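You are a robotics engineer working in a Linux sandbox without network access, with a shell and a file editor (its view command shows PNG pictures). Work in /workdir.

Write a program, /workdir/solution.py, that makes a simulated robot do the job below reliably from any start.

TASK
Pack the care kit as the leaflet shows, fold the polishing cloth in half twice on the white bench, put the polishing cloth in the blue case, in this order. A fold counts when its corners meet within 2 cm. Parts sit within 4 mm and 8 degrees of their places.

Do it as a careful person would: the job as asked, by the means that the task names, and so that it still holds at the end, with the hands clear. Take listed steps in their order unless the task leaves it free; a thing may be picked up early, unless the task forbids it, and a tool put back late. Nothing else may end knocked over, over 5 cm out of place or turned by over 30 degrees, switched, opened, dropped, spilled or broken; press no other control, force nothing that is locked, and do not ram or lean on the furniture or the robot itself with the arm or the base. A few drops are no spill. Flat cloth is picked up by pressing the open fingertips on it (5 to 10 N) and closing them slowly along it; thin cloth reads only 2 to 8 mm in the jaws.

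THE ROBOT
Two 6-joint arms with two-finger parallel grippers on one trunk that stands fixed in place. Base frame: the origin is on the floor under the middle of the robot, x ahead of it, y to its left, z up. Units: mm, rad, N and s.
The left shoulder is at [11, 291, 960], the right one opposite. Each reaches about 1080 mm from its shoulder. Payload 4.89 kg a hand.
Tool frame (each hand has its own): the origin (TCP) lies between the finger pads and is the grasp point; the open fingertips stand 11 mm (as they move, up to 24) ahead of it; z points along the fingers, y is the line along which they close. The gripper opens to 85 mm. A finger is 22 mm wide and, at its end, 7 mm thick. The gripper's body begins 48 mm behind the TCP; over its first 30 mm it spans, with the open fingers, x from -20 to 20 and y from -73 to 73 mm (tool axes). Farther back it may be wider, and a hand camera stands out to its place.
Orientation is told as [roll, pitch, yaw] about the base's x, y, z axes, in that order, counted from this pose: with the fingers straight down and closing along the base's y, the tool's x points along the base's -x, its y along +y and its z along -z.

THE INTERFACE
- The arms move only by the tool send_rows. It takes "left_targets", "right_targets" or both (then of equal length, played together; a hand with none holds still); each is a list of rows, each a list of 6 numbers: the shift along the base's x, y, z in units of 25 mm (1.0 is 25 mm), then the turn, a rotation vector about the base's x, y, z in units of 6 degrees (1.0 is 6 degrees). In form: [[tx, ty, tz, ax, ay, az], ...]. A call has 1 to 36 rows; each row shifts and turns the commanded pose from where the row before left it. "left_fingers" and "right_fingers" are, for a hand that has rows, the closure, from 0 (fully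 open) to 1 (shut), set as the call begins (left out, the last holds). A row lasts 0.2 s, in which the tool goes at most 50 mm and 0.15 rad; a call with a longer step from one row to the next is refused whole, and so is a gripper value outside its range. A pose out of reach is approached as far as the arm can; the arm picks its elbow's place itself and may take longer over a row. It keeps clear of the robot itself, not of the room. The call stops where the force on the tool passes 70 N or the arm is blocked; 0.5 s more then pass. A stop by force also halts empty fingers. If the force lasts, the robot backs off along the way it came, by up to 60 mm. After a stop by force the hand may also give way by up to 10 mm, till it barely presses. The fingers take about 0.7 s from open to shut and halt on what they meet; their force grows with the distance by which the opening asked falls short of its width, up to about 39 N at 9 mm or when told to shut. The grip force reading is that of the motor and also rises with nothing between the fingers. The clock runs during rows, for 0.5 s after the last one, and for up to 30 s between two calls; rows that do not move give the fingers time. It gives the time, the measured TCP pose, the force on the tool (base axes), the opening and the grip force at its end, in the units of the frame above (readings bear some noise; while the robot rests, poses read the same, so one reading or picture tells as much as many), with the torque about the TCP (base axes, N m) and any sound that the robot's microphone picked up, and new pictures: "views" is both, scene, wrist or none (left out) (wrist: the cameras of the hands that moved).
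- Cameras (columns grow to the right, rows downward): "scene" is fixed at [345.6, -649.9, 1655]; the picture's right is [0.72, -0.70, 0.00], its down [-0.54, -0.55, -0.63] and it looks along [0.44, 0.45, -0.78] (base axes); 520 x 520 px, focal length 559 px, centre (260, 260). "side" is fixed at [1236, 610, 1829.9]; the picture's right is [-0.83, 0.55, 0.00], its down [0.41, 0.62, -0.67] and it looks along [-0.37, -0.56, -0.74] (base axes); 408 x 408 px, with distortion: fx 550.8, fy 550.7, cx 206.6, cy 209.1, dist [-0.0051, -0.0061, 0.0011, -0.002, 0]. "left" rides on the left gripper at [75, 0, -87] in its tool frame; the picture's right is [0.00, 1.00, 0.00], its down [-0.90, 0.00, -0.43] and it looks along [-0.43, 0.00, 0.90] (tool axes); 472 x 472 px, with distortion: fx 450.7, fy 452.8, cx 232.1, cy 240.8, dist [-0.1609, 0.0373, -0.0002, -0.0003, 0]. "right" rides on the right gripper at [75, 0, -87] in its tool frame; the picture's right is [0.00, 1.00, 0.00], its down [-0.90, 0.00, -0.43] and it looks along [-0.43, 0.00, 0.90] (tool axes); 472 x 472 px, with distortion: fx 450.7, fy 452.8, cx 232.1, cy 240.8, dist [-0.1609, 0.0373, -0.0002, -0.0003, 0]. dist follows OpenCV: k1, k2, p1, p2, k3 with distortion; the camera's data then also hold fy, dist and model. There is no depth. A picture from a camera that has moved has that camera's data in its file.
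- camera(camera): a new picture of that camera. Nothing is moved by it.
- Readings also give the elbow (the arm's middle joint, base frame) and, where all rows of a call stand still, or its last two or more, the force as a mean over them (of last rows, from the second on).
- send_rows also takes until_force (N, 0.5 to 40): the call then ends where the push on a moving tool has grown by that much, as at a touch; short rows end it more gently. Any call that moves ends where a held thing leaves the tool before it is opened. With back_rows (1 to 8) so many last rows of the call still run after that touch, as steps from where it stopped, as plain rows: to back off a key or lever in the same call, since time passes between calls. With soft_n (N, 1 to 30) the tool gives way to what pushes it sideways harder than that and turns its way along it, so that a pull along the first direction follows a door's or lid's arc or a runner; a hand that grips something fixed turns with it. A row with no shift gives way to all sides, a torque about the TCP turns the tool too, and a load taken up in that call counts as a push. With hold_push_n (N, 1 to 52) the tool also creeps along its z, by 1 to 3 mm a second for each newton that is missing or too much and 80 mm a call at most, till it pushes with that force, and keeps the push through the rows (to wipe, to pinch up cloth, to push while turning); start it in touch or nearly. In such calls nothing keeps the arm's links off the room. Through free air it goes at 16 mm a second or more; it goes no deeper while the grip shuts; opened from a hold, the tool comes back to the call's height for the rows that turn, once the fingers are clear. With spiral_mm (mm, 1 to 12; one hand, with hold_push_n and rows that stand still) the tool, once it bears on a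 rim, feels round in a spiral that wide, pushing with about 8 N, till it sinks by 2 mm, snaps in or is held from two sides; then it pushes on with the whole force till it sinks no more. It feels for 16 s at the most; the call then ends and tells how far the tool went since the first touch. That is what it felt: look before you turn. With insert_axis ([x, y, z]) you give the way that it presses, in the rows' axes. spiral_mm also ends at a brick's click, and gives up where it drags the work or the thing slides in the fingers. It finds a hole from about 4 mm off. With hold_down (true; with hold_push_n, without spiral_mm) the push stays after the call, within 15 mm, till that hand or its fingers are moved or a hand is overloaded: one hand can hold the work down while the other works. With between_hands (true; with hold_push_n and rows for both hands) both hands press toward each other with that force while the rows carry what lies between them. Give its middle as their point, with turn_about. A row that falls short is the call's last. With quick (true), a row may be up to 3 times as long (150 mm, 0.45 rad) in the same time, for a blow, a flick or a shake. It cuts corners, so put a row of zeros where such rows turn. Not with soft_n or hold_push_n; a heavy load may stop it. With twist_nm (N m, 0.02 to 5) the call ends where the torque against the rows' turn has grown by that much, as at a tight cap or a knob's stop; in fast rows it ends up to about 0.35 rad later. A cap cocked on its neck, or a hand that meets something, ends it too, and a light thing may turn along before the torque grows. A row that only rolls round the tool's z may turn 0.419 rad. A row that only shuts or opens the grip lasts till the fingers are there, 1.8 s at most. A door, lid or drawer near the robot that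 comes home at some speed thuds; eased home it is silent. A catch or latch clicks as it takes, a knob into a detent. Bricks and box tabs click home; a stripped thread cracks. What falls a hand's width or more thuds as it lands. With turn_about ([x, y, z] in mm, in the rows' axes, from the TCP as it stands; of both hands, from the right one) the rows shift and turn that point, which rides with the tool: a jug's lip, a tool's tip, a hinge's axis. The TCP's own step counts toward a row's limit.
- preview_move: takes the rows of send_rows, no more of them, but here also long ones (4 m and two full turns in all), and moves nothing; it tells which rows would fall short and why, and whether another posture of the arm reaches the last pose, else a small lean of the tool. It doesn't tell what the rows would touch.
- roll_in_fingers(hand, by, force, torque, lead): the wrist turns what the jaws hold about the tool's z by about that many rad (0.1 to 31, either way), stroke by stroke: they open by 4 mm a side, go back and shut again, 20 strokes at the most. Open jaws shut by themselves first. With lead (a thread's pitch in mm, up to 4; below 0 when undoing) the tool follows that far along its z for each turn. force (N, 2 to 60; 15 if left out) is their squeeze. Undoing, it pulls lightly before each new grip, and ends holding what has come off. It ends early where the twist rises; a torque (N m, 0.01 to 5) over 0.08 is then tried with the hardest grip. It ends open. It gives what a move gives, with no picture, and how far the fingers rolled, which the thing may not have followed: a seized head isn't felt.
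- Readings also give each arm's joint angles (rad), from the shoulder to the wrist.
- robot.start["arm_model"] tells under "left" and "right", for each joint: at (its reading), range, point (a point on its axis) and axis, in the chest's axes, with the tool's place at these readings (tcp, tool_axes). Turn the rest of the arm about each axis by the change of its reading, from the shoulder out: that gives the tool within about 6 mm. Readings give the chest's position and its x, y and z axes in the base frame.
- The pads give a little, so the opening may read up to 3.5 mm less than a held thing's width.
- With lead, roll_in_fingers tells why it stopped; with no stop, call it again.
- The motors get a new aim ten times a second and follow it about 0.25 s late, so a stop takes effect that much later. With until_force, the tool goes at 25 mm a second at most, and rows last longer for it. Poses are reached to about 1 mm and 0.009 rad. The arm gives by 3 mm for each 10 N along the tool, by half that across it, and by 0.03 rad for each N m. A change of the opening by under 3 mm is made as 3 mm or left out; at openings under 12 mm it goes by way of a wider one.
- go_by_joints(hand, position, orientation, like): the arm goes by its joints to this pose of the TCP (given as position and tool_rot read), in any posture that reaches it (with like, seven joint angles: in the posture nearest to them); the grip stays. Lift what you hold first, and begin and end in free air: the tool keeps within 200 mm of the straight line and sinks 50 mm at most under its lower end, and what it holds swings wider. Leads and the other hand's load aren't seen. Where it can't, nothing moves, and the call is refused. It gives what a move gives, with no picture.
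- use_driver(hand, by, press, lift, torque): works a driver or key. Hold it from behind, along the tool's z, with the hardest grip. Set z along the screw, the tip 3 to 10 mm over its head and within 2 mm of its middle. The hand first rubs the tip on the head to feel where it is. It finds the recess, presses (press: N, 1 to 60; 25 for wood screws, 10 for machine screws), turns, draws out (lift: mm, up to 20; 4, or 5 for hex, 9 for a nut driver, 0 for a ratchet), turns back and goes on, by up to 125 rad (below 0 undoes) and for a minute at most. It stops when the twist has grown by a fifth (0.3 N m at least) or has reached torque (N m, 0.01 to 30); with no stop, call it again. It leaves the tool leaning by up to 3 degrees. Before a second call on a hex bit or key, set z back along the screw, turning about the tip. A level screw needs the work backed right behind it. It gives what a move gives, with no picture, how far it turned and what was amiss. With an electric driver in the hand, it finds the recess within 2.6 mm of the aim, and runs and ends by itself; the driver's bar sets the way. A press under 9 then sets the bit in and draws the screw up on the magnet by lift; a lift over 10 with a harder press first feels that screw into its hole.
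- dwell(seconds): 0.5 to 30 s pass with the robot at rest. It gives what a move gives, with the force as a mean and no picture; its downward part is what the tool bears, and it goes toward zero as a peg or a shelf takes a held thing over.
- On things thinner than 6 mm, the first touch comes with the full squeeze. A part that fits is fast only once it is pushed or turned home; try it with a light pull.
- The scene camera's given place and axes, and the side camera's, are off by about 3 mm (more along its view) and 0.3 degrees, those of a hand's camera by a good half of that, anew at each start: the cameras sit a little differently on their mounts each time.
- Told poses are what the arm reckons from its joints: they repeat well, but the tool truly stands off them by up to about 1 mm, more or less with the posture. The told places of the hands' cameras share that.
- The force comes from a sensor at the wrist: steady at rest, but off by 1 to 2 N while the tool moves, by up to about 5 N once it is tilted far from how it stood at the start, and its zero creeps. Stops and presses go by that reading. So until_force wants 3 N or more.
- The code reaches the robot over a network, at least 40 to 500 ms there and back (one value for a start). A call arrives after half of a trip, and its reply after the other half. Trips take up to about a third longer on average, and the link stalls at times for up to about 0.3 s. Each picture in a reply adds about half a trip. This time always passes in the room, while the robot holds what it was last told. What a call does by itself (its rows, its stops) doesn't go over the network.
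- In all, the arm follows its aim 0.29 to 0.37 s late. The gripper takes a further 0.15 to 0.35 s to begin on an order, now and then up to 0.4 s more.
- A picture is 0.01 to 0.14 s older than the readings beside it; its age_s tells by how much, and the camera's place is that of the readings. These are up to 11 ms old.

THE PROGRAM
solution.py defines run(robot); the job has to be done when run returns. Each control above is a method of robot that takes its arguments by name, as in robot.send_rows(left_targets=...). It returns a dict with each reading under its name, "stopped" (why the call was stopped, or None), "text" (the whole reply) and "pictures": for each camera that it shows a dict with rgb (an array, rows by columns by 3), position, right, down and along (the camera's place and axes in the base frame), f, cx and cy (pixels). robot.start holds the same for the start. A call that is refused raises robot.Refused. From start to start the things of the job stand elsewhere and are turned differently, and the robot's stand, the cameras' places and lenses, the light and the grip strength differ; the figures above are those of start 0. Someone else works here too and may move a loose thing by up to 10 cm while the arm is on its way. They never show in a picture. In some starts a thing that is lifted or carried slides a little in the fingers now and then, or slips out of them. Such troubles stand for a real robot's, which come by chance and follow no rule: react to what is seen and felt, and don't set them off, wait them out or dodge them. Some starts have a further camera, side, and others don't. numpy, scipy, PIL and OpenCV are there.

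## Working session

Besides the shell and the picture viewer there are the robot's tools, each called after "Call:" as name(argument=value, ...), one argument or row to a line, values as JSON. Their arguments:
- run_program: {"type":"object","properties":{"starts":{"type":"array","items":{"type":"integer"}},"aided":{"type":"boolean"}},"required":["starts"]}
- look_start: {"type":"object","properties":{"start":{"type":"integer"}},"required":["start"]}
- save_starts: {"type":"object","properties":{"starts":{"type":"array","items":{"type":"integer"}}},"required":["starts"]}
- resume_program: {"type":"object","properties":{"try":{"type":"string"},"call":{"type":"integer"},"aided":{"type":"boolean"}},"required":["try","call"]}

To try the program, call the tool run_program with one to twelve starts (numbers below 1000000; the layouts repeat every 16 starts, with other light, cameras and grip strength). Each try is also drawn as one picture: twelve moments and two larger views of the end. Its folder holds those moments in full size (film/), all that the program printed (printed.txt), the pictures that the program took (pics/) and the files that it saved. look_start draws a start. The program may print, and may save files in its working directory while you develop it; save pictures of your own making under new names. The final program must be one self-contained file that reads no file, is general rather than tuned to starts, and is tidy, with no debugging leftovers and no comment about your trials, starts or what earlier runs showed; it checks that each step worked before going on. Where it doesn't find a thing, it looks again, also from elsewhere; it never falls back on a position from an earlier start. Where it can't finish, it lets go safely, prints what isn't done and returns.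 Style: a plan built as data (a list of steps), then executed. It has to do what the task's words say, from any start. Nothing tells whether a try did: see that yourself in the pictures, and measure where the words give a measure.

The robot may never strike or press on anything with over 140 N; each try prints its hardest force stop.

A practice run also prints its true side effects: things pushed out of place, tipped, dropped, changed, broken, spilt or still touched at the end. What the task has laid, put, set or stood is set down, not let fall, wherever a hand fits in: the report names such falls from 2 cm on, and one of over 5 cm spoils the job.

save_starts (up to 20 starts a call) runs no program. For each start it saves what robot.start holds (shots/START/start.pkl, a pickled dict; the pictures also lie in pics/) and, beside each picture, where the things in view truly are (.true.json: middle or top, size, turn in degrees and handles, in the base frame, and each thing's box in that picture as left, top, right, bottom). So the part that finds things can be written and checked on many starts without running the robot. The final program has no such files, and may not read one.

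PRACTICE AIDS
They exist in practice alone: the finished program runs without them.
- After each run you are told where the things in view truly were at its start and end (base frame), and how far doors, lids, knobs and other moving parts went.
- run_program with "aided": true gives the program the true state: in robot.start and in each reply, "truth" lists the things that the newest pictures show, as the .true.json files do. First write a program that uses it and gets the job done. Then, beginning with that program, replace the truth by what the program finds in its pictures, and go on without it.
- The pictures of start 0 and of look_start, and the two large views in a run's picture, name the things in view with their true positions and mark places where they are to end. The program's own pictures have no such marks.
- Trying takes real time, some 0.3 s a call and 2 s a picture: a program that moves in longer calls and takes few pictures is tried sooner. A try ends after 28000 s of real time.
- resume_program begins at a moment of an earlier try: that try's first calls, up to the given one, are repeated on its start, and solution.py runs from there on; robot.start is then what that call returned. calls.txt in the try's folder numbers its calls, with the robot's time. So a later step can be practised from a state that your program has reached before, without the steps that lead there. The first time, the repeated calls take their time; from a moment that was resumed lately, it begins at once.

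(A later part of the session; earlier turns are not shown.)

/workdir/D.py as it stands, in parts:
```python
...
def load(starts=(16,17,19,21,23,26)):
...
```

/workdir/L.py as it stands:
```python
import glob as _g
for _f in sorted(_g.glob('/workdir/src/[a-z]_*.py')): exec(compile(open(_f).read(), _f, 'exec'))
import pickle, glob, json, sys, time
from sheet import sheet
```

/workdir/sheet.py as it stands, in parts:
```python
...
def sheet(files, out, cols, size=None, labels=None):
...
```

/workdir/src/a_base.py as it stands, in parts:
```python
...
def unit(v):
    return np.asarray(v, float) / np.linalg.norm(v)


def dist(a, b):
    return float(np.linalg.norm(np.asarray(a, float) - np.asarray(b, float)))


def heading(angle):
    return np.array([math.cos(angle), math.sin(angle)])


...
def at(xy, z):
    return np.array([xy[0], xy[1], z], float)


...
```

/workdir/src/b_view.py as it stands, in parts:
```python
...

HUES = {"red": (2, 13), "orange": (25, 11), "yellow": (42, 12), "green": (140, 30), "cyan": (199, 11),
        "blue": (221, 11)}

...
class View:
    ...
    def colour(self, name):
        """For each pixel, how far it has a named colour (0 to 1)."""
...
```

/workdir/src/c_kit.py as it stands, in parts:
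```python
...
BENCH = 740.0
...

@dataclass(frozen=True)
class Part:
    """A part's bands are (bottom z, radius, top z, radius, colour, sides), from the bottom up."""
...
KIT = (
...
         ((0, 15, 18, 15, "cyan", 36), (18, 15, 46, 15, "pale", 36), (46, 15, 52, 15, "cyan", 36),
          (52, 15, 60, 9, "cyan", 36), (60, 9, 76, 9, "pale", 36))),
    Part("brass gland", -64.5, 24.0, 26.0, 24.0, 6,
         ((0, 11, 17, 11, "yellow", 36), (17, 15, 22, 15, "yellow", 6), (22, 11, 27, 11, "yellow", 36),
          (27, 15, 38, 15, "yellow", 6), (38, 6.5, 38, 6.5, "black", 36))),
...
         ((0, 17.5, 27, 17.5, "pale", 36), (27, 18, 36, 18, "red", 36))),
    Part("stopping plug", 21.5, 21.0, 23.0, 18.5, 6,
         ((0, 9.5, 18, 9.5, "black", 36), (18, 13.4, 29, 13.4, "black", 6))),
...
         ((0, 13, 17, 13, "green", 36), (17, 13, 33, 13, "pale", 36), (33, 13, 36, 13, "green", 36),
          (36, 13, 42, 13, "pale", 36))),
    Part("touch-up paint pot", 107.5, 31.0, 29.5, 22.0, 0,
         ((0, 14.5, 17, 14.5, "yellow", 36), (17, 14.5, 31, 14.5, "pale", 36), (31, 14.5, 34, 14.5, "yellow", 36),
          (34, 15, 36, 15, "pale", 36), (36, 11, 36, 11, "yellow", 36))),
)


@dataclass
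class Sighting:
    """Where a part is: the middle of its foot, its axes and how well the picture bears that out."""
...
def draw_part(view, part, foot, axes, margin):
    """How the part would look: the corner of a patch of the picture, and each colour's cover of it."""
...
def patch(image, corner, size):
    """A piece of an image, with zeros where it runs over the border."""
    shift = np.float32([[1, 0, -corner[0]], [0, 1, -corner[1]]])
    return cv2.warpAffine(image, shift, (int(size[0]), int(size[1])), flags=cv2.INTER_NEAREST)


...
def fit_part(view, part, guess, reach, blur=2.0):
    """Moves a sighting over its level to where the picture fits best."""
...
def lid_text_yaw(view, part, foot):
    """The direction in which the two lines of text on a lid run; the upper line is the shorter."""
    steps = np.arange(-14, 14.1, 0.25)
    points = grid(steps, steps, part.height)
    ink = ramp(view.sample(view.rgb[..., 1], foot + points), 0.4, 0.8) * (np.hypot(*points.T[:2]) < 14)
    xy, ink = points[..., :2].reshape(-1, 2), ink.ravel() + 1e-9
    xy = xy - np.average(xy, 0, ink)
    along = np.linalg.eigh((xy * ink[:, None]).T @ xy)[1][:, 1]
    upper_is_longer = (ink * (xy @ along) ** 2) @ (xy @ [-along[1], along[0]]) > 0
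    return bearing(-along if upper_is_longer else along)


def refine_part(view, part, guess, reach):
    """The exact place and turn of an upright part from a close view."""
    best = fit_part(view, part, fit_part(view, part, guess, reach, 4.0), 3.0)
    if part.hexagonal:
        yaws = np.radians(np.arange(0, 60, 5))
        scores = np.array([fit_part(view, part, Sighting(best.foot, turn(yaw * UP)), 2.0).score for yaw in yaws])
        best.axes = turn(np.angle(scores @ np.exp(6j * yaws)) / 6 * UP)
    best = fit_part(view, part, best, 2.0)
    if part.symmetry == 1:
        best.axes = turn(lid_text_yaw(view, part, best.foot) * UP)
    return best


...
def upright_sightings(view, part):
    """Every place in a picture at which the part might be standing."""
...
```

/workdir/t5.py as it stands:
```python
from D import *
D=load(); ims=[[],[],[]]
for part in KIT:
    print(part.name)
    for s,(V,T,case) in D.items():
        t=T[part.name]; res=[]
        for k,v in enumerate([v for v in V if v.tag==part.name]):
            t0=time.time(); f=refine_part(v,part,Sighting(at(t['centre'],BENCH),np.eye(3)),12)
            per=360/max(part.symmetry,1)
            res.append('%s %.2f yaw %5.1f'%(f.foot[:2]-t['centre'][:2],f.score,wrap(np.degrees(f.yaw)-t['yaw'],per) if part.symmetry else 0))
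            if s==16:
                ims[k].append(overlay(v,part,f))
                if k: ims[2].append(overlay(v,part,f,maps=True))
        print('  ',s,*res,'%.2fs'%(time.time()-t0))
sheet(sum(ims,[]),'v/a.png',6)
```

View /workdir/v/a.png

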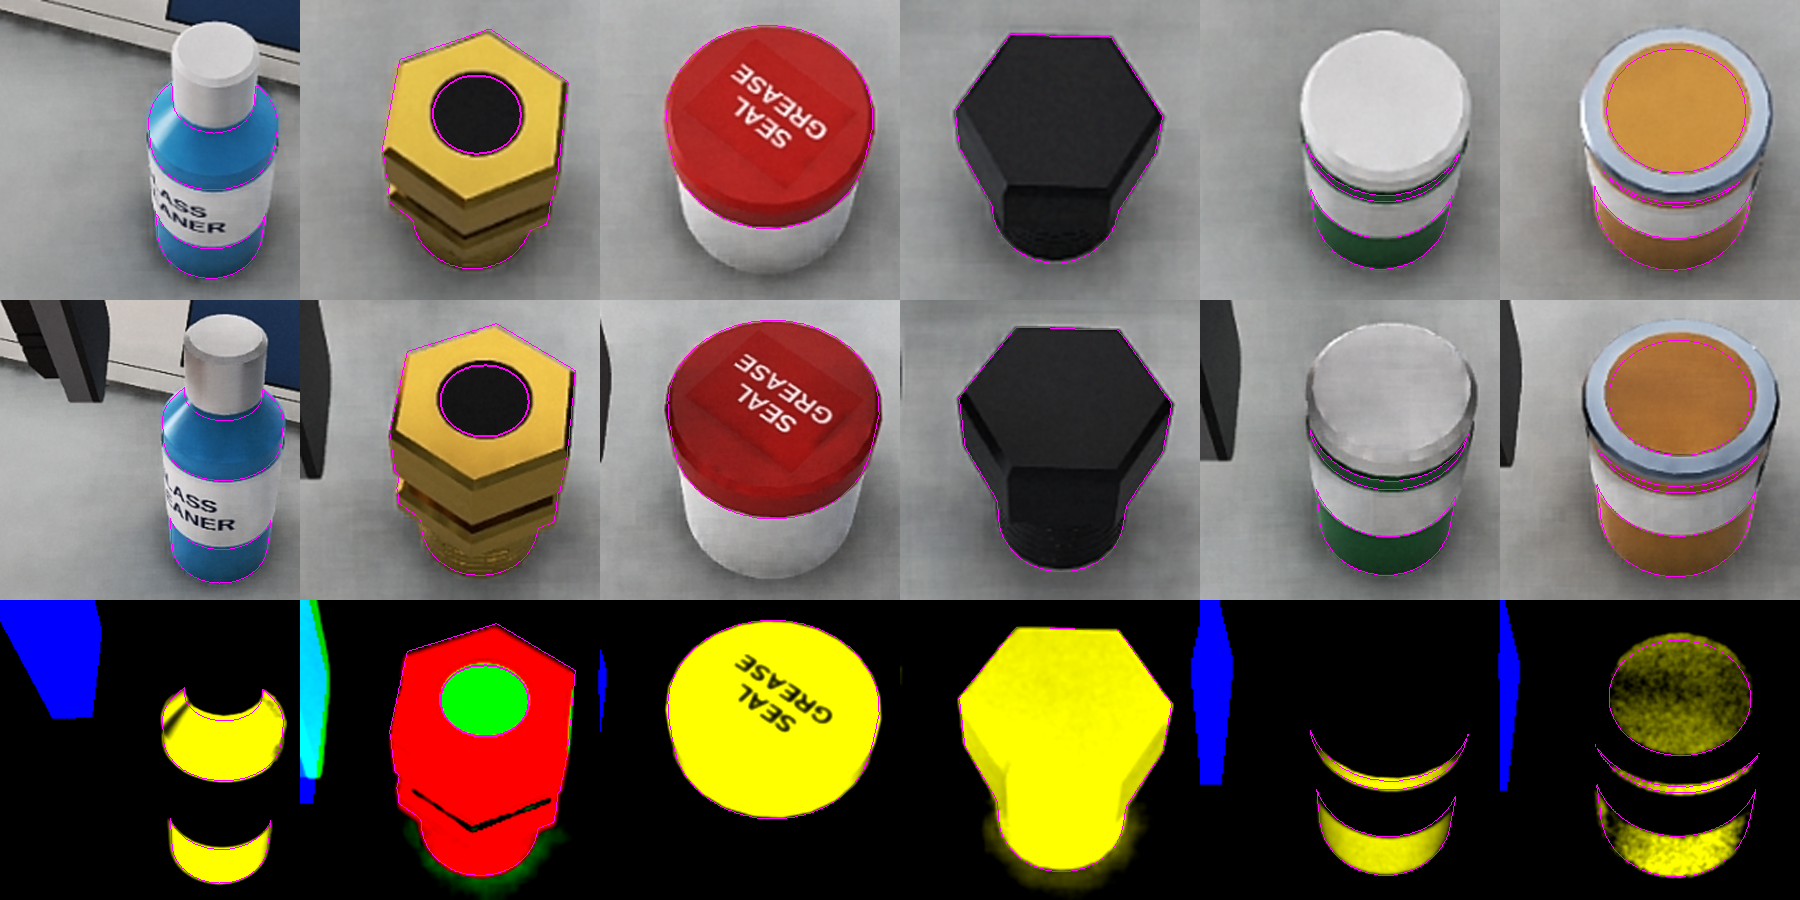

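```bash
cd /workdir && python3 - <<'E'
s=open('src/b_view.py').read()
s=s.replace('''HUES = {"red": (2, 13), "orange": (25, 11), "yellow": (42, 12), "green": (140, 30), "cyan": (199, 11),
        "blue": (221, 11)}''','''HUES = {"red": (2, 13), "orange": (25, 11), "amber": (35, 14), "yellow": (43, 13), "green": (140, 30),
        "cyan": (199, 12), "blue": (221, 11)}''')
open('src/b_view.py','w').write(s)
s=open('src/c_kit.py').read()
a=s.index('Part("touch-up'); b=s.index('@dataclass\nclass Sighting')
s=s[:a]+s[a:b].replace('yellow','amber')+s[b:]
a=s.index('    along = np.linalg.eigh'); b=s.index('def refine_part')
s=s[:a]+'''    yaws = np.radians(np.arange(0, 180, 1.0))
    rows = [np.histogram(xy @ heading(yaw + math.pi / 2), 280, (-14, 14), weights=ink)[0] for yaw in yaws]
    yaw = yaws[np.argmax((ndimage.gaussian_filter1d(rows, 3.0, axis=1) ** 2).sum(1))]
    upper_is_longer = (ink * (xy @ heading(yaw)) ** 2) @ (xy @ heading(yaw + math.pi / 2)) > 0
    return yaw + math.pi * upper_is_longer


'''+s[b:]
open('src/c_kit.py','w').write(s)
E
cat > t6.py <<'E'
from D import *
import dataclasses
D=load()
M={0:(lambda p:((0,p[0],p[1],p[0],'cyan',36),(p[1],p[0],p[2],p[0],'pale',36),(p[2],p[0],p[3],p[0],'cyan',36),(p[3],p[0],p[4],p[5],'cyan',36),(p[4],p[6],76,p[6],'pale',36)),[15,18,46,52,60,9,9]),
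1:(lambda p:((0,p[0],p[1],p[0],'yellow',36),(p[1],p[2],p[3],p[2],'yellow',6),(p[3],11,p[4],11,'yellow',36),(p[4],p[2],p[6],p[2],'yellow',6),(38,p[5],38,p[5],'black',36)),[11,17,15,22,27,6.5,37.5]),
2:(lambda p:((0,17.5,p[0],17.5,'pale',36),(p[0],p[1],p[2],p[1],'red',36)),[27,18,36]),
3:(lambda p:((0,p[0],p[1],p[0],'black',36),(p[1],p[2],p[3],p[2],'black',6)),[9.5,18,13.4,29]),
4:(lambda p:((0,p[0],p[1],p[0],'green',36),(p[1],p[0],p[2],p[0],'pale',36),(p[2],p[0],p[3],p[0],'green',36),(p[3],p[0],42,p[0],'pale',36)),[13,17,33,36]),
5:(lambda p:((0,p[0],p[1],p[0],'amber',36),(p[1],p[0],p[2],p[0],'pale',36),(p[2],p[0],p[3],p[0],'amber',36),(p[3],15,36,15,'pale',36),(p[5],p[4],p[5],p[4],'amber',36)),[14.5,17,31,34,11,36.1])}
for k,part in enumerate(KIT):
    make,p=M[k]; p=np.array(p,float); obs=[]
    for s,(V,T,case) in D.items():
        t=T[part.name]
        for v in V:
            if v.tag==part.name:
                f=refine_part(v,part,Sighting(at(t['centre'],BENCH),np.eye(3)),12)
                if f.score>.4: obs.append([v,f,at(t['centre'],BENCH),at(unit(f.foot[:2]-v.position[:2]),0)])
    for it in range(3):
        q=dataclasses.replace(part,bands=make(p))
        for o in obs: o[1]=fit_part(o[0],q,o[1],2)
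        bias=np.mean([(f.foot-t)@u for v,f,t,u in obs]); side=np.mean([np.cross(u,f.foot-t)[2] for v,f,t,u in obs])
        def cost(p):
            q=dataclasses.replace(part,bands=make(p)); c=0
            for v,f,t,u in obs:
                corner,covers=draw_part(v,q,f.foot-bias*u,f.axes,25)
                for n,cv in zip(q.colours,covers):
                    c+=(cv*(1-2*patch(v.colour(n),corner,cv.shape[::-1]))*patch(v.clear,corner,cv.shape[::-1])).sum()
            return c
        best=cost(p)
        for step in (0.6,0.3,0.1,0.1):
            for i in range(len(p)):
                for sg in (1,-1):
                    for _ in range(4):
                        n=p.copy(); n[i]+=sg*step; c=cost(n)
                        if c<best: best,p=c,n
                        else: break
        print(part.name,'bias %.2f side %.2f score %.2f'%(bias,side,np.mean([o[1].score for o in obs])),p)
E
python3 t6.py
```

```text
glass cleaner bottle bias 0.98 side 0.19 score 0.85 [14.5 18.6 46.3 54.5 62.8  6.6  9. ]
glass cleaner bottle bias 0.07 side 0.18 score 0.85 [14.5 18.7 46.4 54.5 62.8  6.6  9. ]
glass cleaner bottle bias 0.07 side 0.18 score 0.87 [14.5 18.6 46.4 54.6 62.8  6.6  9. ]
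brass gland bias 1.14 side 0.17 score 0.81 [10.3 18.3 14.7 22.5 29.4  6.2 38.9]
brass gland bias 0.81 side 0.16 score 0.71 [10.2 18.2 14.7 22.3 29.4  6.2 39. ]
brass gland bias 0.74 side 0.16 score 0.69 [10.2 18.2 14.7 22.4 30.   6.2 39. ]
grease tub bias 0.86 side 0.11 score 0.75 [29.7 18.  36.6]
grease tub bias 0.09 side 0.12 score 0.80 [30.  18.  36.7]
grease tub bias 0.02 side 0.12 score 0.81 [30.  18.  36.7]
stopping plug bias 0.42 side -0.06 score 0.92 [ 9.2 18.4 13.1 29.8]
stopping plug bias 0.08 side -0.06 score 0.91 [ 9.2 18.7 13.2 29.7]
stopping plug bias 0.05 side -0.06 score 0.92 [ 9.2 18.7 13.2 29.7]
drying capsule bias 0.84 side 0.16 score 0.66 [11.9 14.1 32.5 35.2]
drying capsule bias -0.03 side 0.21 score 0.72 [11.9 14.1 32.4 35.2]
drying capsule bias 0.02 side 0.19 score 0.73 [11.9 14.1 32.4 35.1]
touch-up paint pot bias 0.87 side -0.17 score 0.79 [13.8 16.4 30.8 35.8 11.3 38.2]
touch-up paint pot bias 0.00 side -0.19 score 0.90 [13.7 16.2 30.7 35.9 11.3 38.3]
touch-up paint pot bias 0.00 side -0.19 score 0.91 [13.7 16.2 30.7 35.9 11.3 38.3]
```

```bash
cd /workdir && python3 - <<'E'
s=open('src/c_kit.py').read()
a=s.index('KIT = ('); b=s.index('@dataclass\nclass Sighting')
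s=s[:a]+'''KIT = (
    Part("glass cleaner bottle", -107.5, 32.0, 30.0, 28.0, 0,
         ((0, 14.6, 18.6, 14.6, "cyan", 36), (18.6, 14.6, 46.4, 14.6, "pale", 36), (46.4, 14.6, 54.6, 14.6, "cyan", 36),
          (54.6, 14.6, 62.8, 6.6, "cyan", 36), (62.8, 9, 76.5, 9, "pale", 36))),
    Part("brass gland", -64.5, 24.0, 26.0, 25.0, 6,
         ((0, 10.3, 18.2, 10.3, "yellow", 36), (18.2, 14.7, 22.5, 14.7, "yellow", 6), (22.5, 11, 29.4, 11, "yellow", 36),
          (29.4, 14.7, 39, 14.7, "yellow", 6), (39, 6.3, 39, 6.3, "black", 36))),
    Part("grease tub", -21.5, 37.0, 36.0, 23.0, 1,
         ((0, 17.3, 30, 17.3, "pale", 36), (30, 18, 36.7, 18, "red", 36))),
    Part("stopping plug", 21.5, 21.0, 23.0, 19.0, 6,
         ((0, 9.2, 18.7, 9.2, "black", 36), (18.7, 13.2, 29.7, 13.2, "black", 6))),
    Part("drying capsule", 64.5, 28.0, 26.0, 22.5, 0,
         ((0, 11.9, 14.1, 11.9, "green", 36), (14.1, 11.9, 32.4, 11.9, "pale", 36), (32.4, 11.9, 35.1, 11.9, "green", 36),
          (35.1, 11.9, 42.5, 12.8, "pale", 36))),
    Part("touch-up paint pot", 107.5, 31.0, 29.5, 22.5, 0,
         ((0, 13.7, 16.2, 13.7, "amber", 36), (16.2, 13.7, 30.7, 13.7, "pale", 36), (30.7, 13.7, 35.9, 13.7, "amber", 36),
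          (35.9, 15, 36, 15, "pale", 36), (38.3, 11.3, 38.3, 11.3, "amber", 36))),
)


'''+s[b:]
open('src/c_kit.py','w').write(s)
E
python3 t5.py; cat > t7.py <<'E'
from D import *
D=load(); ims=[]
for s in (21,26):
    for v in D[s][0][10:18]:
        ims.append(np.uint8(np.clip(v.rgb[::-1,::-1]*170,0,255)))
sheet(ims,'v/a.png',8,230)
for s,(V,T,case) in D.items():
    line=[]
    for part in KIT:
        c=np.array(T[part.name]['centre'][:2]); good=[];bad=[(0,0,0)]
        for v in V[:4]:
            for f in upright_sightings(v,part):
                if dist(f.foot[:2],c)<12: good.append(round(f.score,2))
                else: bad.append((f.score,*f.foot[:2]))
        b=max(bad)
        near=min(KIT,key=lambda q:dist(T[q.name]['centre'][:2],b[1:]))
        who=near.name.split()[-1][:3] if dist(T[near.name]['centre'][:2],b[1:])<25 else '%d,%d'%b[1:]
        line.append('%s/%.2f %s'%(sorted(good)[::-1][:2],b[0],who))
    print(s,*line)
E
python3 t7.py
```

```text
glass cleaner bottle
   16 [0.43 0.52] 0.86 yaw   0.0 [ 0.59 -0.04] 0.80 yaw   0.0 0.06s
   17 [-0.79  0.15] 0.88 yaw   0.0 [-0.27  0.12] 0.90 yaw   0.0 0.06s
   19 [-0.22  0.37] 0.88 yaw   0.0 [-0.66  0.31] 0.89 yaw   0.0 0.06s
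   21 [0.87 0.58] 0.89 yaw   0.0 [0.82 0.59] 0.85 yaw   0.0 0.06s
   23 [-0.53  0.25] 0.89 yaw   0.0 [-0.33  0.22] 0.90 yaw   0.0 0.06s
   26 [ 0.35 -0.16] 0.89 yaw   0.0 [ 0.45 -0.19] 0.88 yaw   0.0 0.07s
brass gland
   16 [ 0.13 -0.12] 0.88 yaw  -1.8 [0.4  0.17] 0.74 yaw  -1.5 0.21s
   17 [0.27 0.35] 0.86 yaw  -1.3 [0.38 0.67] 0.82 yaw   0.2 0.21s
   19 [0.28 0.21] 0.78 yaw   0.3 [0.37 0.4 ] 0.71 yaw   0.1 0.22s
   21 [0.63 0.42] 0.89 yaw   0.3 [0.79 0.51] 0.75 yaw  -0.8 0.17s
   23 [-0.1   0.89] 0.89 yaw   1.1 [0.22 1.01] 0.77 yaw   0.4 0.18s
   26 [-0.06  0.12] 0.88 yaw  -0.2 [0.35 0.21] 0.74 yaw  -1.1 0.22s
grease tub
   16 [0.47 0.37] 0.85 yaw   0.0 [0.35 0.6 ] 0.84 yaw  -1.0 0.14s
   17 [0.24 0.11] 0.81 yaw  -1.0 [0.09 0.13] 0.81 yaw  -1.0 0.07s
   19 [ 0.15 -0.39] 0.83 yaw  -1.0 [-0.29 -0.09] 0.80 yaw  -1.0 0.07s
   21 [ -8.8  -22.55] 0.00 yaw  46.0 [1.23 0.12] 0.73 yaw  -9.0 0.09s
   23 [-0.03  0.71] 0.81 yaw  -1.0 [-0.34  0.65] 0.82 yaw   0.0 0.10s
   26 [-3.53  2.34] 0.31 yaw -141.0 [-19.59 -18.65] 0.00 yaw -129.0 0.08s
stopping plug
   16 [-0.07  0.12] 0.93 yaw   0.1 [-0.01  0.14] 0.91 yaw  -0.0 0.13s
   17 [0.2  0.05] 0.90 yaw   0.1 [0.56 0.11] 0.91 yaw   0.3 0.12s
   19 [-0.02 -0.73] 0.94 yaw  -1.0 [-0.03 -0.84] 0.91 yaw  -1.4 0.11s
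   21 [ 0.39 -0.37] 0.91 yaw   0.3 [ 0.83 -0.01] 0.88 yaw   0.1 0.10s
   23 [-0.33  0.34] 0.92 yaw  -0.9 [-0.34  0.33] 0.90 yaw  -1.3 0.13s
   26 [0.2  0.36] 0.92 yaw   0.3 [0.05 0.36] 0.92 yaw   0.6 0.11s
drying capsule
   16 [-0.19  0.11] 0.75 yaw   0.0 [0.59 0.09] 0.75 yaw   0.0 0.07s
   17 [-0.27  0.17] 0.59 yaw   0.0 [0.16 0.29] 0.82 yaw   0.0 0.06s
   19 [-0.48 -0.03] 0.62 yaw   0.0 [-0.29  0.22] 0.81 yaw   0.0 0.06s
   21 [ 0.02 -0.13] 0.63 yaw   0.0 [0.36 0.02] 0.78 yaw   0.0 0.06s
   23 [-0.38  0.66] 0.74 yaw   0.0 [-0.05  1.  ] 0.79 yaw   0.0 0.07s
   26 [-0.02 -0.2 ] 0.71 yaw   0.0 [0.45 0.24] 0.81 yaw   0.0 0.06s
touch-up paint pot
   16 [-0.01 -0.02] 0.91 yaw   0.0 [ 0.07 -0.14] 0.91 yaw   0.0 0.09s
   17 [-0.42 -0.38] 0.90 yaw   0.0 [ 0.2  -0.36] 0.92 yaw   0.0 0.07s
   19 [-0.21 -0.14] 0.91 yaw   0.0 [0.25 0.05] 0.91 yaw   0.0 0.07s
   21 [ 0.37 -0.6 ] 0.91 yaw   0.0 [ 0.63 -0.46] 0.92 yaw   0.0 0.07s
   23 [0.08 0.13] 0.91 yaw   0.0 [0.07 0.2 ] 0.92 yaw   0.0 0.07s
   26 [ 0.08 -0.19] 0.90 yaw   0.0 [-0.05 -0.14] 0.92 yaw   0.0 0.07s
16 [0.88, 0.88]/0.00 0,0 [0.79, 0.74]/0.00 0,0 [0.93]/0.00 0,0 [0.95, 0.91]/0.47 925,-454 [0.86, 0.84]/0.00 0,0 [0.89, 0.89]/0.00 0,0
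17 [0.87, 0.84]/0.00 0,0 [0.69]/0.00 0,0 [0.9, 0.9]/0.00 0,0 [0.71, 0.71]/0.57 930,-123 []/0.00 0,0 [0.87, 0.87]/0.00 0,0
19 [0.91, 0.89]/0.00 0,0 [0.63]/0.00 0,0 [0.93, 0.93]/0.00 0,0 [0.92, 0.75]/0.49 722,-320 [0.67, 0.39]/0.00 0,0 [0.89, 0.8]/0.00 0,0
21 [0.87, 0.86]/0.00 0,0 [0.68, 0.65]/0.00 0,0 []/0.92 903,-93 [0.72, 0.7]/0.53 931,-127 [0.8, 0.67]/0.00 0,0 [0.87, 0.86]/0.00 0,0
23 [0.91, 0.91]/0.00 0,0 [0.74, 0.74]/0.00 0,0 [0.94, 0.93]/0.00 0,0 [0.78, 0.75]/0.56 929,-670 [0.85, 0.71]/0.00 0,0 [0.91, 0.91]/0.00 0,0
26 [0.91, 0.9]/0.00 0,0 [0.69, 0.67]/0.00 0,0 []/0.92 856,-200 [0.8, 0.77]/0.54 943,-400 [0.66]/0.00 0,0 [0.83, 0.83]/0.00 0,0
```

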